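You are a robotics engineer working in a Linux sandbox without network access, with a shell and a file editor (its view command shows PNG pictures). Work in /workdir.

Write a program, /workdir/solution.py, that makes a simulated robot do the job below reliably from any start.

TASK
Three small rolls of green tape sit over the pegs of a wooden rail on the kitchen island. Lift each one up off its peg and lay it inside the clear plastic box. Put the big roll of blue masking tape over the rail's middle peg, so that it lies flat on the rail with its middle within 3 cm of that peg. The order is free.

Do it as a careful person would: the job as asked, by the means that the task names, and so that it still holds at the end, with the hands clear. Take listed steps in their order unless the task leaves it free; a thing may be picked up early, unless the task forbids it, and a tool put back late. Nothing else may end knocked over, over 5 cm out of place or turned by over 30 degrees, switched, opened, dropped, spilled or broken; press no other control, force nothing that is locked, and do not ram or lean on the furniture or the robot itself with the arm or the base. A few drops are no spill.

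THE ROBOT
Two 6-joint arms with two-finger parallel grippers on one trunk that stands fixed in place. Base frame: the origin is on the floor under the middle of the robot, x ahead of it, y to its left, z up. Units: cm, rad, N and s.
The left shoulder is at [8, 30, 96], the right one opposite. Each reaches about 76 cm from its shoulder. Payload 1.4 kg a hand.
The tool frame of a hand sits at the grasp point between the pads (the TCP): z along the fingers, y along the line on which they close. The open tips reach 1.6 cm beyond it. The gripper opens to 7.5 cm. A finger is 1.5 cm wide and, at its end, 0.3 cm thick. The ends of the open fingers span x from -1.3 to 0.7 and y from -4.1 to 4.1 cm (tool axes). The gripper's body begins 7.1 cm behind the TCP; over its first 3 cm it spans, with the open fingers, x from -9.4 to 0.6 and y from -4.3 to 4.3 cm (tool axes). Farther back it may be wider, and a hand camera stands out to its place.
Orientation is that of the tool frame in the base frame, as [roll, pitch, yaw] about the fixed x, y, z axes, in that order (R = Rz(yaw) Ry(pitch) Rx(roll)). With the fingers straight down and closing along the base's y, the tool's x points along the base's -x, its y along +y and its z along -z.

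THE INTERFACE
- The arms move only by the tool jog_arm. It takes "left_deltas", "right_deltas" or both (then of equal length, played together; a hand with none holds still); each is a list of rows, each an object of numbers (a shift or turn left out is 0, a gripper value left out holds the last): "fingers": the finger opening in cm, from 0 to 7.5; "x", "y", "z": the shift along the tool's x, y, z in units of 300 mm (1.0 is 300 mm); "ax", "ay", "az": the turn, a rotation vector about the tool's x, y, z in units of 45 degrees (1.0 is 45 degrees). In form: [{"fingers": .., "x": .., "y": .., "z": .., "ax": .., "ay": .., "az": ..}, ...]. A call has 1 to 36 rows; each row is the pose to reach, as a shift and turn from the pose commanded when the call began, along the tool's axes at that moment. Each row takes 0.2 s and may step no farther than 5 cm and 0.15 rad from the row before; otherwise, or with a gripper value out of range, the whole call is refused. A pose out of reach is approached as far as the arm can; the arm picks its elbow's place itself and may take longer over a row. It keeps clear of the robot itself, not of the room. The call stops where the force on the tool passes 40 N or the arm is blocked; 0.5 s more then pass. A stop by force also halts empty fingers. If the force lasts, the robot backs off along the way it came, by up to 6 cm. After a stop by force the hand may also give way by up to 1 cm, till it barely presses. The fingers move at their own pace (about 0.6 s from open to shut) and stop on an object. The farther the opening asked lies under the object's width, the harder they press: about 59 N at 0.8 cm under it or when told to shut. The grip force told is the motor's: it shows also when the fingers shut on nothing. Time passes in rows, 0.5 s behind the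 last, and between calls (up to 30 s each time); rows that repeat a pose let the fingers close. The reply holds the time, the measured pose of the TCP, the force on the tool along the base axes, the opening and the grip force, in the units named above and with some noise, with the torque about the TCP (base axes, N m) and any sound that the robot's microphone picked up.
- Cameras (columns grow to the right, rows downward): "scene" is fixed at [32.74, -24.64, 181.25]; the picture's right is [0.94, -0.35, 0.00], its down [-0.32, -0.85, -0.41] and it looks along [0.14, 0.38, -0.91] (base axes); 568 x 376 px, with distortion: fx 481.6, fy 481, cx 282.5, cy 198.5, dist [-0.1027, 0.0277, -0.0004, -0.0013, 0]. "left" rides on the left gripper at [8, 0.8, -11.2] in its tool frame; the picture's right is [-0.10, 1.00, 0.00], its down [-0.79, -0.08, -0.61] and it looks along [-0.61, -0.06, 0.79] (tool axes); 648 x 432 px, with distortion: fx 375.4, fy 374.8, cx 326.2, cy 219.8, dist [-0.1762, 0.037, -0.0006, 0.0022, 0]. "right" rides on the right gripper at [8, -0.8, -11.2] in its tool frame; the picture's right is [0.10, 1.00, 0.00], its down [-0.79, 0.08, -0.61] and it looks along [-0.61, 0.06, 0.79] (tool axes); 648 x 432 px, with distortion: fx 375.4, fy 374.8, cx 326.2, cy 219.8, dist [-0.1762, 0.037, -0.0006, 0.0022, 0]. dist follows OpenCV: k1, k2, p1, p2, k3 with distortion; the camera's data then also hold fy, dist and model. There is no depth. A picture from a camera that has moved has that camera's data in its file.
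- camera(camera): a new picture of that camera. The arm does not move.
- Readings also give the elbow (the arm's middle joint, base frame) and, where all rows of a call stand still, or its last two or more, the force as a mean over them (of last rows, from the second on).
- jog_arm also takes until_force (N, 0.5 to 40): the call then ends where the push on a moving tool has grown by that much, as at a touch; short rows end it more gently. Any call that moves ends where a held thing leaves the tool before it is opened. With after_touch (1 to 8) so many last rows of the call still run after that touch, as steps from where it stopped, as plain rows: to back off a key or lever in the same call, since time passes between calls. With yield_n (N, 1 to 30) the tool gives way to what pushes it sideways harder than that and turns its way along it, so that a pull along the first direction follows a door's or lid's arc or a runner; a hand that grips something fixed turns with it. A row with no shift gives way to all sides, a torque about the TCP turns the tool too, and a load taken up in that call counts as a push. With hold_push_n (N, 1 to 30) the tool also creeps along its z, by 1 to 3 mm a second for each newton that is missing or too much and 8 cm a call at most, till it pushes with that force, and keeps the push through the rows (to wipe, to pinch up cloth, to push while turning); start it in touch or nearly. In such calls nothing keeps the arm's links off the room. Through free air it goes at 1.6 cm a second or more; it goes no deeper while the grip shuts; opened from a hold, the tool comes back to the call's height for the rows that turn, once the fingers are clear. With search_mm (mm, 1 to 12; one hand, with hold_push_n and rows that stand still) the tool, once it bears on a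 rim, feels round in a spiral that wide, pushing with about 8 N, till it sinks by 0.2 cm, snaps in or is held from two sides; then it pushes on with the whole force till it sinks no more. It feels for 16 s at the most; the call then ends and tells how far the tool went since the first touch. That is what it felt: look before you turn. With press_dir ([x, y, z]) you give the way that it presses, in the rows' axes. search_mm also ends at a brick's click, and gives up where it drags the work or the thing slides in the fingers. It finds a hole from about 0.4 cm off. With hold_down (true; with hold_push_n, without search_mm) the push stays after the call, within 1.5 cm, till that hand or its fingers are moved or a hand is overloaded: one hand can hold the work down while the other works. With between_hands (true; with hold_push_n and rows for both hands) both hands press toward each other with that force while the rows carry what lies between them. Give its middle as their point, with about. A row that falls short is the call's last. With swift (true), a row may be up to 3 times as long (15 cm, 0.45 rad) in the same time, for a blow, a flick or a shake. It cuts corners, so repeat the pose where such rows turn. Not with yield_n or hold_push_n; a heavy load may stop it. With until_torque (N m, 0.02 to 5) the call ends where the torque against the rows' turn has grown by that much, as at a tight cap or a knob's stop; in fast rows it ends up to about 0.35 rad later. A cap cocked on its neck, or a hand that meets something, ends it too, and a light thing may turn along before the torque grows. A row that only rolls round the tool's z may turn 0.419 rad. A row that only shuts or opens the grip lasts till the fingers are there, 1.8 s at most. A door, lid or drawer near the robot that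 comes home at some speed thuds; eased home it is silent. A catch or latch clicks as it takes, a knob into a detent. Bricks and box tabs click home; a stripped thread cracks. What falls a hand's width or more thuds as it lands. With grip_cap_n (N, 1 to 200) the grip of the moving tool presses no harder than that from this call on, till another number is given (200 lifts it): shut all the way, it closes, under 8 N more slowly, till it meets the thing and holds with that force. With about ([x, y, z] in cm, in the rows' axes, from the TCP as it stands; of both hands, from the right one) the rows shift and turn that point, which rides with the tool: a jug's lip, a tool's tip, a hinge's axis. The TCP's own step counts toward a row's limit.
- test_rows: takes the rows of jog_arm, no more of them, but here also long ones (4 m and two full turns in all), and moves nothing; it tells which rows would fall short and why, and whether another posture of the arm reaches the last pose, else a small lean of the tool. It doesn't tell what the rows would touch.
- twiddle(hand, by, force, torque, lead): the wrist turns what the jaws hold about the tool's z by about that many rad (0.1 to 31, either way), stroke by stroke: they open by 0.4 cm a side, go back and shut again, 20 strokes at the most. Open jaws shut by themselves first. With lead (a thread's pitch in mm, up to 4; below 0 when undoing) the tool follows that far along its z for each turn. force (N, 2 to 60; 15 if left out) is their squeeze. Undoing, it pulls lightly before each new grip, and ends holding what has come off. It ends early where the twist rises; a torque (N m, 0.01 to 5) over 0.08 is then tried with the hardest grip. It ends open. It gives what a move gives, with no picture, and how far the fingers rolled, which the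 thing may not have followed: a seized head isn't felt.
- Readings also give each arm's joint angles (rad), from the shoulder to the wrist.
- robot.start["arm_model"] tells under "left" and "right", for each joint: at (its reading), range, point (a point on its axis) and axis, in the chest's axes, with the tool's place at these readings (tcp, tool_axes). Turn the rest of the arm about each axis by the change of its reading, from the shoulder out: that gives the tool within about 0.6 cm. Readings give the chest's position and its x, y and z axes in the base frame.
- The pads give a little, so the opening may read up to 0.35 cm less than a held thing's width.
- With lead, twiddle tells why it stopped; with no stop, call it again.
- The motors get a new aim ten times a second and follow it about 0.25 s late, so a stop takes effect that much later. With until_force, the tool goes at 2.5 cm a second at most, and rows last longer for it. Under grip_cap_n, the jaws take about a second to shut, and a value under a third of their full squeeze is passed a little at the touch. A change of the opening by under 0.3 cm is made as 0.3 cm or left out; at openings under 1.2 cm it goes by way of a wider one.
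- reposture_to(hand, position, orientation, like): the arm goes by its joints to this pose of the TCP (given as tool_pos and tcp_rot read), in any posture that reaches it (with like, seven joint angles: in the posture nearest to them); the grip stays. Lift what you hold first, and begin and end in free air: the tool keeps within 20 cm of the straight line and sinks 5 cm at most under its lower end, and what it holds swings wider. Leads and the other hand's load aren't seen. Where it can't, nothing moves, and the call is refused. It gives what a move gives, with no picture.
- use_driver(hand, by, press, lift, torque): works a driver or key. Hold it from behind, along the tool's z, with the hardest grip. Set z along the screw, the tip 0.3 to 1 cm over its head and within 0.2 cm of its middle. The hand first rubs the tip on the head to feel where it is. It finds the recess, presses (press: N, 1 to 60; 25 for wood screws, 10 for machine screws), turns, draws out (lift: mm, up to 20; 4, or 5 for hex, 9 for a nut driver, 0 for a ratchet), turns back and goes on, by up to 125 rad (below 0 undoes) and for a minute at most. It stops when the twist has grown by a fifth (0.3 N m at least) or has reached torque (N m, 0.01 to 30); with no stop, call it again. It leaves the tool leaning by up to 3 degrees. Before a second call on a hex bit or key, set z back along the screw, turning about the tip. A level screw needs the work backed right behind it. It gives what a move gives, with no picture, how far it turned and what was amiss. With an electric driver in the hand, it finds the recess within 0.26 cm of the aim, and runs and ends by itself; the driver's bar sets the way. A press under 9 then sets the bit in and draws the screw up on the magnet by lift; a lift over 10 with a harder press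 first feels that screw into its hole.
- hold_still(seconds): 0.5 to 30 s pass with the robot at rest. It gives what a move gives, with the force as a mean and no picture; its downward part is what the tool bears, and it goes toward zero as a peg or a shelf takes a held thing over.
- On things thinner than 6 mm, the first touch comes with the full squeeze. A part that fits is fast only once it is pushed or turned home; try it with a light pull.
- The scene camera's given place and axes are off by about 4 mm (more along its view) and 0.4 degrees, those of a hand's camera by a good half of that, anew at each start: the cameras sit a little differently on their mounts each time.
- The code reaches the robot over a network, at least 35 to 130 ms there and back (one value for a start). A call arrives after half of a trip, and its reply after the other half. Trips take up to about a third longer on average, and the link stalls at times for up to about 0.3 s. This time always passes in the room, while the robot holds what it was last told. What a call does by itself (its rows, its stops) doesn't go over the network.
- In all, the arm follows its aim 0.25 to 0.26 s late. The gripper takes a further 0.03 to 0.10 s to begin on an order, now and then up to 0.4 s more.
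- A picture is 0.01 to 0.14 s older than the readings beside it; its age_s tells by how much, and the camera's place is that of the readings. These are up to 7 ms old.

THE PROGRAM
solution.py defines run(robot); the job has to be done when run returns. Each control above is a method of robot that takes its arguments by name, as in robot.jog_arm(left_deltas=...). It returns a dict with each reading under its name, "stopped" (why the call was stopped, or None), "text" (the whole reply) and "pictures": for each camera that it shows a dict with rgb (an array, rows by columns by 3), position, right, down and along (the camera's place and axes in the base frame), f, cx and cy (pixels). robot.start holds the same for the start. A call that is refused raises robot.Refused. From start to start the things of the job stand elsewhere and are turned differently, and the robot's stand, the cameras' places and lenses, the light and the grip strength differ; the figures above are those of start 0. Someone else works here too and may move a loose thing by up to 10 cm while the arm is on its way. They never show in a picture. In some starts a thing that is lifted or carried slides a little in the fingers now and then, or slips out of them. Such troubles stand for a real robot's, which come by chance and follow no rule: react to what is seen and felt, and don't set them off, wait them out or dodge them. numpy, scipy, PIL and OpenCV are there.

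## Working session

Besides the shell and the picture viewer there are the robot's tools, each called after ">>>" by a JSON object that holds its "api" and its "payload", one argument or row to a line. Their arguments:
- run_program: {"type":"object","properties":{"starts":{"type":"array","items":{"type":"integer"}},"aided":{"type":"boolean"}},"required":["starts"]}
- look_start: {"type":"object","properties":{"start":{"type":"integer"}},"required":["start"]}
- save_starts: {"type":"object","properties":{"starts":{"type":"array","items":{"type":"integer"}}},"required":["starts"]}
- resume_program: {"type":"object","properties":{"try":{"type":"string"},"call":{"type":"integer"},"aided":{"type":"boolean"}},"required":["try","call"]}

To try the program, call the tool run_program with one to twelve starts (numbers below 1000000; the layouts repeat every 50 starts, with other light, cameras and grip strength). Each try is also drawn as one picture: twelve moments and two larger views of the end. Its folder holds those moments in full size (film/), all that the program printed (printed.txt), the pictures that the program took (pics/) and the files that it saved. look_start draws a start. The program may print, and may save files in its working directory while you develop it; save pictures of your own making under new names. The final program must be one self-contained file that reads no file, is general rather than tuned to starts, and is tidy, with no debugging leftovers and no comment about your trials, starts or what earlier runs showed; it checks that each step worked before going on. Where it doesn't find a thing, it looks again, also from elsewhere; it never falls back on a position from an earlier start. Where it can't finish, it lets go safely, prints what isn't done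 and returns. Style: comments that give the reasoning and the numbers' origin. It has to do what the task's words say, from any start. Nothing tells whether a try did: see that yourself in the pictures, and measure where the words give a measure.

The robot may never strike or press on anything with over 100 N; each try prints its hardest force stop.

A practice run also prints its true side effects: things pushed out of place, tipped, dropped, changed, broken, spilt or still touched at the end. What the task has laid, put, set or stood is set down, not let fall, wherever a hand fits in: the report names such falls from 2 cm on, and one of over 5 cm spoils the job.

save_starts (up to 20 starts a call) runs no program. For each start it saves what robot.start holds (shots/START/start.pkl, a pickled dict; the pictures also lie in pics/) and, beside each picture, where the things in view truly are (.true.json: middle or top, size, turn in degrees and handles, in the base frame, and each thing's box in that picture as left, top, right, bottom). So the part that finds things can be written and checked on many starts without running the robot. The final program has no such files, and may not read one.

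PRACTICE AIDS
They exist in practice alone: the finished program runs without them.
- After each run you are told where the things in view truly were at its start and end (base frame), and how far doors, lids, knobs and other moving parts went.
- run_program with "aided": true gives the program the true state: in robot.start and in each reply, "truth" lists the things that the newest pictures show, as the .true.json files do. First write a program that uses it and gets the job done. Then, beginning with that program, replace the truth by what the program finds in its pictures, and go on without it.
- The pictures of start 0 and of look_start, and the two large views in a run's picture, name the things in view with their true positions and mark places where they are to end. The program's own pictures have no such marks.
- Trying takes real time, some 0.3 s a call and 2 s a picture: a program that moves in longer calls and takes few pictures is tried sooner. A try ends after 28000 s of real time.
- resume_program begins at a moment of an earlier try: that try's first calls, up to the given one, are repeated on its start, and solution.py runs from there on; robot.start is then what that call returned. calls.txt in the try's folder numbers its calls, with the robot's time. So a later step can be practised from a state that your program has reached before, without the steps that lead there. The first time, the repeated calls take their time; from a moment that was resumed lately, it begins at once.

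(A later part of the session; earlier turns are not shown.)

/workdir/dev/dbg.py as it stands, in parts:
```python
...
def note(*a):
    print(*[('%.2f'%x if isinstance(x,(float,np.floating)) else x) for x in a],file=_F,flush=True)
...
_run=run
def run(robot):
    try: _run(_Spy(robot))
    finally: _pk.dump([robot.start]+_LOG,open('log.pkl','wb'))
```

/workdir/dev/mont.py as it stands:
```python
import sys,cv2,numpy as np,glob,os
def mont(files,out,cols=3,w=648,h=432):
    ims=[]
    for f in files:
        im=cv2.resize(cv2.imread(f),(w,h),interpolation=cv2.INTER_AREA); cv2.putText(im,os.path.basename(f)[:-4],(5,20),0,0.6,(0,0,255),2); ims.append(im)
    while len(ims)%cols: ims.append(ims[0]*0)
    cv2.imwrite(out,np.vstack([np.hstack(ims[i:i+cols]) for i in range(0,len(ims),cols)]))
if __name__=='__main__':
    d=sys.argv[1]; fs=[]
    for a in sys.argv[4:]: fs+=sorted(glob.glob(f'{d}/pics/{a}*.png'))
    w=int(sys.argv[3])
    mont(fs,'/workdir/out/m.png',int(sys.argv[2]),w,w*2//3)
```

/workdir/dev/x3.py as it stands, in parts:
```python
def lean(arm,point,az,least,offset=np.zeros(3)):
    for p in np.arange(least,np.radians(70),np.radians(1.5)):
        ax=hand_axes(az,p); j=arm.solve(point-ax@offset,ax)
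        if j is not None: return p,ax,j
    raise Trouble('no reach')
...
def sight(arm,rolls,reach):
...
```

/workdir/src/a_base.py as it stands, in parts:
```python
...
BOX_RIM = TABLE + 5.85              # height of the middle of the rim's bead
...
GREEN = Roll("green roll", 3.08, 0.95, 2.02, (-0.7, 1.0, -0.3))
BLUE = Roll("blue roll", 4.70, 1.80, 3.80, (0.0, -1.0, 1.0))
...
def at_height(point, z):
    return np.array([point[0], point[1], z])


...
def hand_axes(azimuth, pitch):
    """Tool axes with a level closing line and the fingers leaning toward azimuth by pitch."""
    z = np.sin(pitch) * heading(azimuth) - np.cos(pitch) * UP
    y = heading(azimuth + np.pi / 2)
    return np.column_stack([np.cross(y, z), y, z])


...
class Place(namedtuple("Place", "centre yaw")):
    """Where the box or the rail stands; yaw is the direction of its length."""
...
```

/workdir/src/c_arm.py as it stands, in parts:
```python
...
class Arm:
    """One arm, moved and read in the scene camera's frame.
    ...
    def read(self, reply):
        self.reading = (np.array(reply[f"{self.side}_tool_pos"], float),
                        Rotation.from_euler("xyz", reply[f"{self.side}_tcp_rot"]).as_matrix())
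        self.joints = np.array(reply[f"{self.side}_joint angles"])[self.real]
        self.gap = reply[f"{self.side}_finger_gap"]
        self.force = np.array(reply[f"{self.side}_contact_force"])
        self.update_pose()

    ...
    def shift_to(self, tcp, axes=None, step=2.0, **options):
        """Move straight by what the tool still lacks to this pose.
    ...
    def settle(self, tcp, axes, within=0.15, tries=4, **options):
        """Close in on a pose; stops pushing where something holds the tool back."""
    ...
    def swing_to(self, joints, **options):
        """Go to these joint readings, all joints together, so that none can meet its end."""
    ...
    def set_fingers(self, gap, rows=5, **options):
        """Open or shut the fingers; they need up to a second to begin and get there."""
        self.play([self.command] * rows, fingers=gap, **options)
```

```bash
cd /workdir; python3 - <<'E'
s=open('dev/x3.py').read()
open('dev/x_help.py','w').write(s[:s.index('def run(robot)')])
E
cat > dev/x4.py <<'E'
def run(robot):
    A={h:Arm(robot,h) for h in('left','right')}
    for a in A.values(): a.shift_to(at_height(a.tcp,102),step=3.5)
    T=lambda n:[x for x in robot.truth if x['name']==n and 'centre' in x]
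    rolls=[(GREEN,at_height(x['centre'],93.55)) for x in T('insulating tape')]+[(BLUE,at_height(T('masking tape roll')[0]['centre'],90.65))]
    def getbox():
        robot.camera(camera='scene'); b=T('food box')[0]; return Place(at_height(b['centre'],BOX_RIM),np.radians(b['yaw']))
    a=A['right']; box=getbox(); home=box.centre.copy()
    az=lambda: min((box.yaw+np.pi/2+k*np.pi for k in range(-2,3)),key=abs)
    a.swing_to(lean(a,at_height(box.centre,102),.4,.35)[2]); sight(a,rolls,3.6)
    a.swing_to(lean(a,at_height(box.centre,98),az(),.35)[2]); sight(a,rolls,1.5)
    a.set_fingers(1.5)
    for th,z in ((20,93.5),(20,92),(20,90.8),(10,90.8),(30,90.8)):
        for name,d in (('+y',(0,7.2)),('-y',(0,-7.2)),('fwd',(3.6,0)),('back',(-3.6,0))):
            if th!=20 and name[1]=='y': continue
            ax=hand_axes(az(),np.radians(th)); F=hand_axes(az(),0); u,w=-F[:,0],F[:,1]
            c=at_height(box.centre,z); a.settle(c,ax,.3,3)
            d=np.array(d,float); d*= 1 if z>93 else (.85 if z>91.5 else .78)
            a.settle(c+u*d[0]+w*d[1],ax,.3,2,step=1.)
            old=box; box=getbox(); sight(a,rolls,1.2)
            r=a.tcp-box.centre
            note('PROBE',th,'z %.2f'%a.tcp[2],name,'rel',np.array([r@u,r@w]),'moved',np.array([(box.centre-old.centre)@u,(box.centre-old.centre)@w]),'turn',np.degrees(box.yaw-old.yaw),'tilt',T('food box')[0]['tilt'])
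    a.settle(at_height(box.centre,92),ax,.3,2); a.shift_to(at_height(box.centre,100))
E
cat src/a_base.py src/b_vision.py src/c_arm.py dev/x_help.py dev/x4.py dev/dbg.py > solution.py
```

```text
(no output)
```

>>> {"api": "run_program", "payload": {
  "starts": [18],
  "aided": true
}}

```text
start 18: the program crashed; ended at 44 s after 42 calls; force stops 0; side effects: food box was pushed out of place; food box was dropped, not set down; picture: runs/009_start18/film.png
truly, at the start (base frame, cm): insulating tape middle [62.0, 9.5, 93.5], turned -90.0 degrees; food box top [48.3, -10.7, 89.2], turned -86.0 degrees; insulating tape middle [62.0, -6.5, 93.5], turned -90.0 degrees; insulating tape middle [62.0, 1.5, 93.5], turned -90.0 degrees; masking tape roll middle [45.4, 10.1, 90.6], turned -115.0 degrees; dowelled rail middle [62.0, 1.5, 90.7], turned -90.0 degrees; food box middle [48.3, -10.7, 91.8], turned -86.0 degrees; soft-face mallet middle [50.5, -35.0, 90.6], turned 0.0 degrees; dowel 3 middle [62.0, -6.5, 93.8], slid to 0.0 (shut -0.1, open 1.5); dowel 1 middle [62.0, 9.5, 93.8], slid to 0.0 (shut -0.1, open 1.5); dowel 2 middle [62.0, 1.5, 93.8], slid to 0.0 (shut -0.1, open 1.5)
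truly, at the end (base frame, cm): insulating tape middle [62.0, 9.5, 93.5], turned -90.0 degrees; insulating tape middle [62.0, -6.5, 93.5], turned -90.0 degrees; insulating tape middle [62.0, 1.5, 93.5], turned -90.0 degrees; masking tape roll middle [45.4, 10.1, 90.6], turned -115.0 degrees; dowelled rail middle [62.0, 1.5, 90.7], turned -90.0 degrees; dowel 3 middle [62.0, -6.5, 93.8], slid to 0.0 (shut -0.1, open 1.5); dowel 2 middle [62.0, 1.5, 93.8], slid to 0.0 (shut -0.1, open 1.5); dowel 1 middle [62.0, 9.5, 93.8], slid to 0.0 (shut -0.1, open 1.5); soft-face mallet middle [50.5, -35.0, 90.6], turned 0.0 degrees
truly, parts that move: dowel 3 slides from -1 (shut) to 15 (open) mm: 0 at the start, 0 to 0 on the way, 0 at the end; dowel 1 slides from -1 (shut) to 15 (open) mm: 0 at the start, 0 to 0 on the way, 0 at the end; dowel 2 slides from -1 (shut) to 15 (open) mm: 0 at the start, 0 to 0 on the way, 0 at the end
Traceback (most recent call last):
  File "solution.py", line 661, in run
    try: _run(_Spy(robot))
         ~~~~^^^^^^^^^^^^^
  File "solution.py", line 634, in run
    old=box; box=getbox(); sight(a,rolls,1.2)
                 ~~~~~~^^
  File "solution.py", line 621, in getbox
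    robot.camera(camera='scene'); b=T('food box')[0]; return Place(at_height(b['centre'],BOX_RIM),np.radians(b['yaw']))
                                    ~~~~~~~~~~~~~^^^
IndexError: list index out of range
```

```bash
cd /workdir; grep -E 'PROBE|!!' runs/009_start18/notes.txt | cut -c1-170
```

```text
PROBE 20 z 92.75 +y rel [2.83 6.45] moved [-2.25  0.86] turn -6.00 tilt 0
PROBE 20 z 93.31 -y rel [ 4.44 -2.69] moved [-5.33 -4.89] turn 22.00 tilt 0
PROBE 20 z 93.77 fwd rel [ 5.57 -0.32] moved [-1.71 -0.02] turn -10.00 tilt 0
PROBE 20 z 93.35 back rel [ 3.16 -0.95] moved [-6.99  1.23] turn 4.00 tilt 43
    !! heard: thud
```

```bash
cd /workdir; grep -v '    pic' runs/009_start18/notes.txt | cut -c1-150 | head -36; python3 - <<'E'
import sys,glob; sys.path.insert(0,'dev')
from mont import mont
f=sorted(glob.glob('runs/009_start18/pics/*.png'))[3:]
mont(f[2:8],'out/m.png',3,540,360)
E
```

```text
    l 5 at [ 30.35  30.13 101.68] lag [-0.15 -0.01 -0.32] F [-0.8 -0.6 -1.9] gap 7.49  
    r 5 at [ 29.92 -24.52 101.71] lag [-0.07 -0.01 -0.29] F [-2.1  0.  -2. ] gap 7.49  
    r 9 at [ 49.62 -10.37 102.26] lag [1.32 0.33 0.26] F [-8.5 -5.3 -9.3] gap 7.49  
   seen 0 [ 1.11 -5.4   5.2 ] [-0.15 -0.07  0.99] 0.93
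   seen 1 [2.62 3.03 3.01] [0.26 0.1  0.96] 0.24
   seen 2 [-1.69 -1.49  4.76] [-0.07  0.02  1.  ] 0.17
   seen 3 [1.3  2.01 2.91] [-0.15 -0.04  0.99] 1.00
   err [ -0.18   2.48   0.09   7.35  -5.79 -14.81] [7.44 1.52 1.01] mount [-0.05  0.1   0.26]
    r 8 at [ 48.62 -10.65  98.08] lag [0.33 0.04 0.07] F [6.3 2.4 3. ] gap 7.49  
   seen 0 [-2.13  0.58 -0.66] [0. 0. 1.] 0.00
   seen 1 [-1.24  1.27 -1.21] [0. 0. 1.] 0.00
   seen 2 [-2.47  0.59 -0.54] [0. 0. 1.] 0.00
   err [ -0.18   2.48   0.09   7.35  -5.79 -14.81] [7.44 1.52 1.01] mount [-0.05  0.1   0.26]
    r 5 at [ 48.33 -10.76  97.65] lag [ 0.07 -0.06 -0.39] F [ 2.2  1.  -0.1] gap 1.55  
    r 4 at [ 49.29 -10.38  94.67] lag [ 0.27 -0.02  0.88] F [-0.5 -0.4  1.2] gap 1.55  
    r 2 at [ 48.59 -10.39  93.36] lag [ 0.44 -0.06  0.8 ] F [4.3 1.4 3.5] gap 1.55  
    r 2 at [ 48.2  -10.5   93.06] lag [0.46 0.07 0.39] F [ 2.1 -0.7  1.5] gap 1.55  
    r 9 at [49.12 -4.38 94.08] lag [-0.03 -0.14  0.27] F [-4.4 -4.6 -1.6] gap 1.55  
    r 3 at [48.38 -3.37 92.75] lag [ 0.17 -0.23 -0.37] F [2.8 1.6 0.6] gap 1.55  
   seen 1 [ 1.    0.11 -0.94] [0. 0. 1.] 0.00
   err [ -0.18   2.48   0.09   7.35  -5.79 -14.81] [7.44 1.52 1.01] mount [-0.05  0.1   0.26]
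PROBE 20 z 92.75 +y rel [2.83 6.45] moved [-2.25  0.86] turn -6.00 tilt 0
    r 5 at [44.21 -8.46 92.5 ] lag [ 0.23  0.2  -0.04] F [3.7 2.7 1. ] gap 1.55  
    r 3 at [ 44.95 -10.55  93.21] lag [-0.13 -0.02 -0.48] F [-0.9  0.9 -1.6] gap 1.55  
    r 2 at [ 46.12 -10.18  94.34] lag [-0.1   0.08  0.26] F [-4.  -1.7 -1.7] gap 1.55  
    r 9 at [ 44.47 -16.08  92.66] lag [0.28 0.26 0.24] F [ 0.   0.2 -0.2] gap 1.55  
    r 3 at [ 44.85 -17.54  93.31] lag [-0.12  0.11 -0.08] F [-3.7 -1.  -1.5] gap 1.55  
   err [ -0.18   2.48   0.09   7.35  -5.79 -14.81] [7.44 1.52 1.01] mount [-0.05  0.1   0.26]
PROBE 20 z 93.31 -y rel [ 4.44 -2.69] moved [-5.33 -4.89] turn 22.00 tilt 0
    r 6 at [ 42.25 -14.42  93.08] lag [ 0.27 -0.18 -0.03] F [2.8 2.1 1.3] gap 1.55  
    r 2 at [ 40.34 -14.2   93.26] lag [ 0.18 -0.12 -0.01] F [3.1 1.7 0.5] gap 1.55  
    r 2 at [ 40.12 -14.57  93.2 ] lag [-0.02  0.03 -0.34] F [ 0.3  2.5 -1. ] gap 1.55  
    r 5 at [ 43.89 -14.37  94.32] lag [-0.1   0.01  0.01] F [-3.2 -1.  -0.9] gap 1.55  
    r 3 at [ 44.24 -13.69  93.77] lag [-0.08 -0.16  0.11] F [-2.5 -2.5 -0.5] gap 1.55  
   seen 3 [ 1.68  0.6  -0.27] [0. 0. 1.] 0.00
   err [ -0.18   2.48   0.09   7.35  -5.79 -14.81] [7.44 1.52 1.01] mount [-0.05  0.1   0.26]
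```

View /workdir/out/m.png

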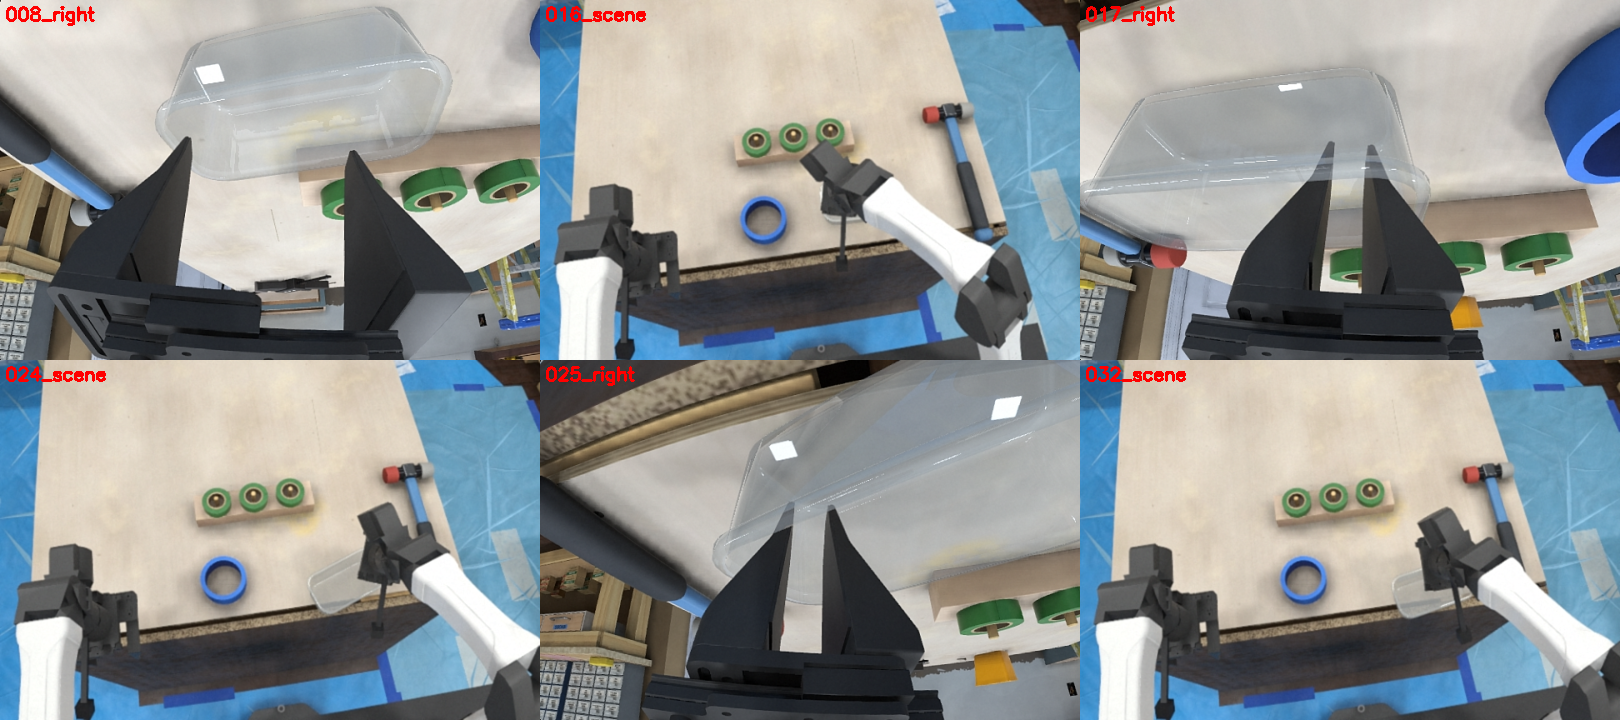

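```bash
cd /workdir; ls; ls src dev runs; wc -l src/*; cat src/a_base.py
```

```text
dev
out
pics
runs
shots
solution.py
src
start0
dev:
cam.py
crops.py
dbg.py
fit1.py
fit2.py
kin.py
mont.py
sheet.py
t_prof.py
t_scene.py
t_tip.py
x2.py
x3.py
x4.py
x_core.py
x_help.py

runs:
002_start1
005_start0
006_start0
007_start0
007_start20
008_start13
009_start18

src:
a_base.py
b_vision.py
c_arm.py
   92 src/a_base.py
  304 src/b_vision.py
  201 src/c_arm.py
  597 total
"""Move three green tape rolls from their pegs into the clear box, then ring the middle peg
with the blue roll.

The scene camera tells roughly where things are. Every grasp and every placing is then aimed
with the hand's own camera, because the arm's readings are off by up to 2 cm and 6 degrees,
while the camera rides with the fingers. Units: cm, N and s; angles in rad unless noted.
"""
from collections import namedtuple

import cv2
import numpy as np
from scipy.optimize import least_squares
from scipy.spatial.transform import Rotation

UP = np.array([0.0, 0.0, 1.0])

# Measured sizes of the island and of the things of the job.
TABLE = 88.85                       # height of the island's top
RAIL_TOP = TABLE + 3.75
RAIL_HALF = np.array([13.0, 3.0])   # half length and half width
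PEG_PITCH = 8.0
PEG_TOP = RAIL_TOP + 2.5
BOX_RIM = TABLE + 5.85              # height of the middle of the rim's bead
BOX_FLOOR = TABLE + 0.35
BOX_HALF = np.array([8.1, 4.5])     # half length and half width over the rim
BOX_CORNER = 2.2                    # radius of the rim's corners

# A roll: outer radius, half height, radius at which its colour ends inside, and the weights of
# red, green and blue that make its colour stand out from wood, grey and the pale blue floor.
Roll = namedtuple("Roll", "name radius half bore weights")
GREEN = Roll("green roll", 3.08, 0.95, 2.02, (-0.7, 1.0, -0.3))
BLUE = Roll("blue roll", 4.70, 1.80, 3.80, (0.0, -1.0, 1.0))


# ---------------------------------------------------------------- geometry

def turn(vector):
    """Rotation matrix of a rotation vector."""
    return cv2.Rodrigues(np.asarray(vector, float))[0]


def turn_of(matrix):
    """Rotation vector of a rotation matrix."""
    return Rotation.from_matrix(matrix).as_rotvec()


def norm(vector):
    return float(np.linalg.norm(vector))


def heading(angle):
    return np.array([np.cos(angle), np.sin(angle), 0.0])


def at_height(point, z):
    return np.array([point[0], point[1], z])


def apart(a, b):
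    """Distance of two points as seen from above."""
    return norm(a[:2] - b[:2])


def tilt_of(axis):
    """Angle between a roll's axis and the vertical."""
    return float(np.arccos(min(1.0, abs(axis[2]))))


def hand_axes(azimuth, pitch):
    """Tool axes with a level closing line and the fingers leaning toward azimuth by pitch."""
    z = np.sin(pitch) * heading(azimuth) - np.cos(pitch) * UP
    y = heading(azimuth + np.pi / 2)
    return np.column_stack([np.cross(y, z), y, z])


def rounded_distance(xy, half, corner):
    """Signed distance from a rounded rectangle about the origin, negative inside."""
    d = np.abs(xy) - (half - corner)
    return np.linalg.norm(np.maximum(d, 0), axis=-1) + np.minimum(d.max(-1), 0) - corner


class Place(namedtuple("Place", "centre yaw")):
    """Where the box or the rail stands; yaw is the direction of its length."""

    @property
    def axes(self):
        return turn(self.yaw * UP)

    def local(self, points):
        return ((points - self.centre) @ self.axes)[..., :2]
```

```bash
cd /workdir; cat src/b_vision.py
```

```text
# ---------------------------------------------------------------- pictures

class View:
    """A picture with its lens and its camera's place (rows of axes: right, down, along)."""

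    def __init__(self, picture):
        self.rgb = cv2.GaussianBlur(picture["rgb"].astype(np.float32), (0, 0), 0.7)
        self.position = np.array(picture["position"], float)
        given = [picture["right"], picture["down"], picture["along"]]
        u, _, vt = np.linalg.svd(np.array(given, float))
        self.axes = u @ vt
        self.focal = np.array([picture["f"], picture.get("fy", picture["f"])])
        self.middle = np.array([picture["cx"], picture["cy"]])
        self.dist = np.array(picture.get("dist", np.zeros(5)), float)
        # The robot is dark and grey; nothing of the job is.
        bright = self.rgb.max(2)
        self.dark = ((bright < 90) & (bright - self.rgb.min(2) < 18)).astype(np.float32)

    def project(self, points):
        seen = (points - self.position) @ self.axes.T
        depth = np.maximum(seen[..., 2], 0.01)
        x, y = seen[..., 0] / depth, seen[..., 1] / depth
        k1, k2, p1, p2, k3 = self.dist
        r2 = x * x + y * y
        gain = 1 + r2 * (k1 + r2 * (k2 + r2 * k3))
        bent = np.stack([x * gain + 2 * p1 * x * y + p2 * (r2 + 2 * x * x),
                         y * gain + 2 * p2 * x * y + p1 * (r2 + 2 * y * y)], -1)
        return np.clip(bent * self.focal + self.middle, -9999, 9999)

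    def outward(self, points, tangents):
        """Pixels of points on an outline, and the outline's outward normals in the picture."""
        pixels = self.project(points)
        along = self.project(points + 0.01 * tangents) - pixels
        along /= np.linalg.norm(along, axis=1, keepdims=True) + 1e-9
        return pixels, np.column_stack([-along[:, 1], along[:, 0]])

    def pixels_per_cm(self, point):
        return self.focal[0] / norm(point - self.position)

    def tint(self, roll):
        """How strongly each pixel has the roll's colour; linear, so edges stay in place."""
        return self.rgb @ np.array(roll.weights, np.float32) / 255

    def purity(self, roll):
        """The tint without the brightness: about 0 on wood and 0.2 to 0.5 on the roll."""
        return self.tint(roll) * 255 / (self.rgb.max(2) + 25)

    def blueness(self):
        """Log ratio of blue to red, which light and shade leave alone."""
        return np.log((self.rgb[..., 2] + 20) / (self.rgb[..., 0] + 20))


def sample(image, pixels, outside=0.0):
    """Values of an image at an array of pixels with one or two leading dimensions."""
    grid = pixels.astype(np.float32).reshape(len(pixels), -1, 2)
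    values = cv2.remap(image, grid, None, cv2.INTER_LINEAR, borderValue=(outside,) * 4)
    return values.reshape(pixels.shape[:-1] + image.shape[2:])


def level_grid(centre, reach, cell):
    """Points of a level grid that reaches so far in x and y from its centre."""
    x, y = np.meshgrid(*[np.arange(-r, r + cell / 2, cell) for r in reach])
    return centre + np.stack([x, y, 0 * x], -1)


# ---------------------------------------------------------------- finding rolls

Sighting = namedtuple("Sighting", "centre axis support")


def roll_outline(roll, centre, axis, eye, count=48):
    """Points and tangents of the edges at which a roll's colour ends, seen from eye."""
    height = (eye - centre) @ axis
    toward = eye - centre - height * axis
    distance = norm(toward) + 1e-6
    toward /= distance
    aside = np.cross(axis, toward)
    angles = (np.arange(count) + 0.5) * 2 * np.pi / count
    radial = np.outer(np.cos(angles), toward) + np.outer(np.sin(angles), aside)
    along = np.cross(axis, radial)
    wall_seen = np.cos(angles) > roll.radius / distance
    points, tangents = [], []
    for side in (1, -1):
        face = centre + side * roll.half * axis
        face_seen = side * height > roll.half
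        # A rim is on the silhouette where just one of the two surfaces at it shows.
        edge = wall_seen != face_seen
        points.append(face + roll.radius * radial[edge])
        tangents.append(along[edge] * (side if face_seen else -side))
        if side * height > roll.half + 0.12 * distance:
            points.append(face + roll.bore * radial[::2])
            tangents.append(-side * along[::2])
        if distance > 1.5 * roll.radius:
            graze = np.arccos(roll.radius / distance)
            flank = roll.radius * (np.cos(graze) * toward + side * np.sin(graze) * aside)
            points.append(centre + flank + np.outer(np.linspace(-0.7, 0.7, 5) * roll.half, axis))
            tangents.append(np.tile(side * axis, (5, 1)))
    return np.vstack(points), np.vstack(tangents)


def strongest_edges(image, pixels, normals, window):
    """Offset along each normal at which the image falls most steeply, and by how much."""
    steps = np.arange(-window - 1.5, window + 1.6, 0.5)
    profile = sample(image, pixels[:, None] + steps[:, None] * normals[:, None], np.nan)
    fall = np.nan_to_num(profile[:, :-4] - profile[:, 4:])
    steps = steps[2:-2]
    best = np.argmax(fall * (1 - 0.3 * (steps / steps[-1]) ** 2), 1).clip(1, len(steps) - 2)
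    before, peak, after = (fall[np.arange(len(best)), best + i] for i in (-1, 0, 1))
    between = np.clip((before - after) / (2 * (before - 2 * peak + after) - 1e-9), -1, 1)
    return steps[best] + 0.5 * between, peak


def fit_roll(view, roll, centre, axis, height_doubt, axis_doubt):
    """Fit a roll's outline to the picture's edges, from a guess that is within 0.7 cm.

    The doubts (cm, rad) say how far the guessed height and axis may be off. The support of
    the result is the share of the unhidden outline that lies on an edge.
    """
    tint = view.tint(roll)
    scale = view.pixels_per_cm(centre)
    state = np.zeros(6)                                  # shift and turn from the guess
    for reach in (0.8, 0.5, 0.3, 0.15, 0.1):
        rotation = turn(state[3:])
        points, tangents = roll_outline(roll, centre + state[:3], rotation @ axis, view.position)
        pixels, normals = view.outward(points, tangents)
        window = max(2.0, round(reach * scale))
        offsets, falls = strongest_edges(tint, pixels, normals, window)
        edges = pixels + offsets[:, None] * normals
        unhidden = sample(view.dark, pixels, 1.0) < 0.5
        # An edge against the robot may be a finger's edge in front of the roll.
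        free = sample(view.dark, edges + 3 * normals, 1.0) < 0.5
        good = free & (falls > 0.03)
        if good.sum() < 16:
            return Sighting(centre, axis, 0.0)
        body = (points[good] - centre - state[:3]) @ rotation

        def misfit(s):
            moved = view.project(centre + s[:3] + body @ turn(s[3:]).T)
            return ((moved - edges[good]) * normals[good]).sum(1)

        for _ in range(3):
            weight = 1 / np.sqrt(1 + (misfit(state) / max(0.5, window / 5)) ** 2)
            state = least_squares(lambda s: np.r_[weight * misfit(s), s[:2] / 3, s[2] / height_doubt,
                                                  s[3:] / axis_doubt], state, max_nfev=4).x
    on_edge = (np.abs(misfit(state)) < 1.0).sum()
    support = on_edge / max((unhidden & free).sum(), on_edge, 0.5 * len(points))
    return Sighting(centre + state[:3], turn(state[3:]) @ axis, float(support))


def search_roll(view, roll, centre, axis, reach):
    """The place within reach of centre where a roll's outline best encloses its colour."""
    purity = np.clip(view.purity(roll), 0, 0.2)
    points, tangents = roll_outline(roll, centre, axis, view.position, 24)
    _, normals = view.outward(points, tangents)
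    band = normals * max(1.5, 0.25 * view.pixels_per_cm(centre))
    across = np.arange(-reach, reach + 0.01, 0.3)
    sight = (centre - view.position) / norm(centre - view.position)
    right = np.cross(view.axes[1], sight)
    frame = np.array([right / norm(right), np.cross(sight, right / norm(right)), sight])
    shifts = np.stack(np.meshgrid(across, across, across[::2]), -1).reshape(-1, 3) @ frame
    pixels = view.project(points + shifts[:, None])
    score = (sample(purity, pixels - band) - sample(purity, pixels + band)).mean(1)
    return centre + shifts[np.argmax(score)]


def flat_rolls(view, roll, z, region):
    """Rolls that lie flat at height z in a region (centre, reach), seen from far above."""
    cell = 0.25
    grid = level_grid(at_height(region[0], z + roll.half), region[1], cell)
    purity = np.clip(sample(view.purity(roll), view.project(grid)), 0, 0.2)
    offsets = level_grid(np.zeros(3), (roll.radius + 0.5,) * 2, cell)
    radius = np.linalg.norm(offsets, axis=2)
    face = ((radius > roll.bore + 0.1) & (radius < roll.radius - 0.1)).astype(np.float32)
    hole = (radius < 0.5 * roll.bore).astype(np.float32)
    score = cv2.filter2D(purity, -1, face / face.sum() - hole / hole.sum())
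    found = []
    for _ in range(8):
        best = np.unravel_index(np.argmax(score), score.shape)
        if score[best] < 0.06:
            break
        score[np.linalg.norm(grid - grid[best], axis=2) < roll.radius] = 0
        seen = fit_roll(view, roll, at_height(grid[best], z), UP, 0.01, 0.001)
        if seen.support > 0.5:
            found.append(seen)
    return sorted(found, key=lambda seen: -seen.support)


# ---------------------------------------------------------------- finding the box

def rim_outline(inset, count=160):
    """Evenly spaced points and outward normals of the box's rim, in the box's own axes."""
    angles = np.linspace(0, 2 * np.pi, 2000, endpoint=False) + 1e-3
    normals = np.column_stack([np.cos(angles), np.sin(angles)])
    points = np.sign(normals) * (BOX_HALF - BOX_CORNER) + (BOX_CORNER - inset) * normals
    points, normals = np.vstack([points, points[:1]]), np.vstack([normals, normals[:1]])
    length = np.r_[0, np.cumsum(np.linalg.norm(np.diff(points, axis=0), axis=1))]
    marks = (np.arange(count) + 0.5) * length[-1] / count
    return [np.column_stack([np.interp(marks, length, c) for c in values.T] + [0 * marks])
            for values in (points, normals)]


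def search_box(view, region, yaws, cell):
    """The best match of the rim's outline within a region, and its score from 0 to 1.

    The clear plastic makes what lies behind it about 5 % bluer. The score is the share of the
    outline along which the blueness rises inward; far stronger edges belong to other things.
    """
    margin = 10.0
    grid = level_grid(at_height(region[0], BOX_RIM), np.add(region[1], margin), cell)
    blur = max(0.1, 0.4 * cell * view.pixels_per_cm(region[0]))
    top = sample(cv2.GaussianBlur(view.blueness(), (0, 0), blur), view.project(grid), np.nan)
    top = cv2.GaussianBlur(top, (0, 0), 0.17 / cell)
    slope = np.nan_to_num(np.dstack(np.gradient(top, cell)[::-1]))
    steep = np.linalg.norm(slope, axis=2, keepdims=True)
    field = (slope / np.hypot(steep, 0.025) / (1 + (steep / 0.25) ** 2)).astype(np.float32)
    points, normals = rim_outline(0.0)
    half = int(round(margin / cell))
    best = (-1.0, None)
    for yaw in yaws:
        rotation = turn(yaw * UP)
        cells = np.round(points @ rotation.T / cell).astype(int) + half
        template = np.zeros((2 * half + 1, 2 * half + 1, 2), np.float32)
        np.add.at(template, (cells[:, 1], cells[:, 0]), -(normals @ rotation.T)[:, :2])
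        _, score, _, (i, j) = cv2.minMaxLoc(cv2.matchTemplate(field, template, cv2.TM_CCORR))
        if score / len(points) > best[0]:
            best = (score / len(points), Place(grid[j + half, i + half], yaw))
    return best


def fit_box(view, box, height_doubt):
    """Fit the rim to the picture's edges, from a guess that is within 0.6 cm.

    Returns the place and the share of the whole rim that lies on an edge.
    """
    bead = 0.22                                          # radius of the rim's rounded bead
    scale = view.pixels_per_cm(box.centre)
    blueness = cv2.GaussianBlur(view.blueness(), (0, 0), max(0.5, 0.07 * scale))
    points, normals = rim_outline(bead)
    tangents = np.cross(UP, normals)
    state = np.zeros(4)                                  # shift and turn from the guess

    def place(s):
        return Place(box.centre + s[:3], box.yaw + s[3])

    def outline(s):
        axes = place(s).axes
        rim = place(s).centre + points @ axes.T
        pixels, out = view.outward(rim, tangents @ axes.T)
        depth = (rim - view.position) @ view.axes[2]
        return pixels + out * (bead * view.focal[0] / depth)[:, None], out

    for reach in (0.7, 0.45, 0.3, 0.3):
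        pixels, out = outline(state)
        offsets, falls = strongest_edges(blueness, pixels, out, max(2.0, round(reach * scale)))
        edges = pixels + offsets[:, None] * out
        free = sum(sample(view.dark, edges + step * out, 1.0) for step in (-4, 0, 4)) < 0.5
        good = free & (falls > 0.006) & (falls < 0.08)
        if good.sum() < 30:
            return box, 0.0

        def misfit(s):
            return ((outline(s)[0] - edges) * out).sum(1)[good] / max(0.6, 0.07 * scale)

        for _ in range(3):
            weight = 1 / np.sqrt(1 + (misfit(state) * 0.3 / reach) ** 2)
            state = least_squares(lambda s: np.r_[weight * misfit(s), s[:2], s[2] / height_doubt],
                                  state, max_nfev=4).x
    return place(state), float((np.abs(misfit(state)) < 1.5).sum() / len(points))


# ---------------------------------------------------------------- finding the fingertips

def camera_offset(view, tcp, axes):
    """How far the hand's camera sits from its given place (tool axes), and the fit's support.

    It is found from the outline of the fully open fingertips, whose true place is known.
    """
    points, tangents = [], []
    for side in (1, -1):
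        # The end of the pad, the finger's top, and its outer flank, which thickens backward.
        corners = np.array([[-0.5, 3.75, 1.6], [0.6, 3.75, 1.6], [0.6, 4.0, 1.6], [0.6, 4.2, 0.0]])
        corners[:, 1] *= side
        for a, b, count in zip(corners, corners[1:], (8, 3, 8)):
            points.append(a + np.outer(np.linspace(0.2, 0.85, count), b - a))
            tangents.append(np.tile(side * (a - b), (count, 1)))
    points, tangents = tcp + np.vstack(points) @ axes.T, np.vstack(tangents) @ axes.T
    darkness = -np.minimum(view.rgb.max(2), 170) / 255
    _, normals = view.outward(points, tangents)
    across = np.arange(-0.9, 0.91, 0.075)
    shifts = np.stack(np.meshgrid(across, across, across[::3]), -1).reshape(-1, 3) @ view.axes
    pixels = view.project(points + shifts[:, None])
    contrast = sample(darkness, pixels - 2 * normals) - sample(darkness, pixels + 2 * normals)
    shift = shifts[np.argmax(np.minimum(contrast, 0.15).mean(1))]
    pixels = view.project(points + shift)
    offsets, falls = strongest_edges(darkness, pixels, normals, 3)
    edges = pixels + offsets[:, None] * normals

    def misfit(s):
        return ((view.project(points + s) - edges) * normals).sum(1) * (falls > 0.06)

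    shift = least_squares(lambda s: np.r_[misfit(s), s], shift, loss="cauchy").x
    return -shift @ axes, float(((np.abs(misfit(shift)) < 1.2) & (falls > 0.06)).mean())
```

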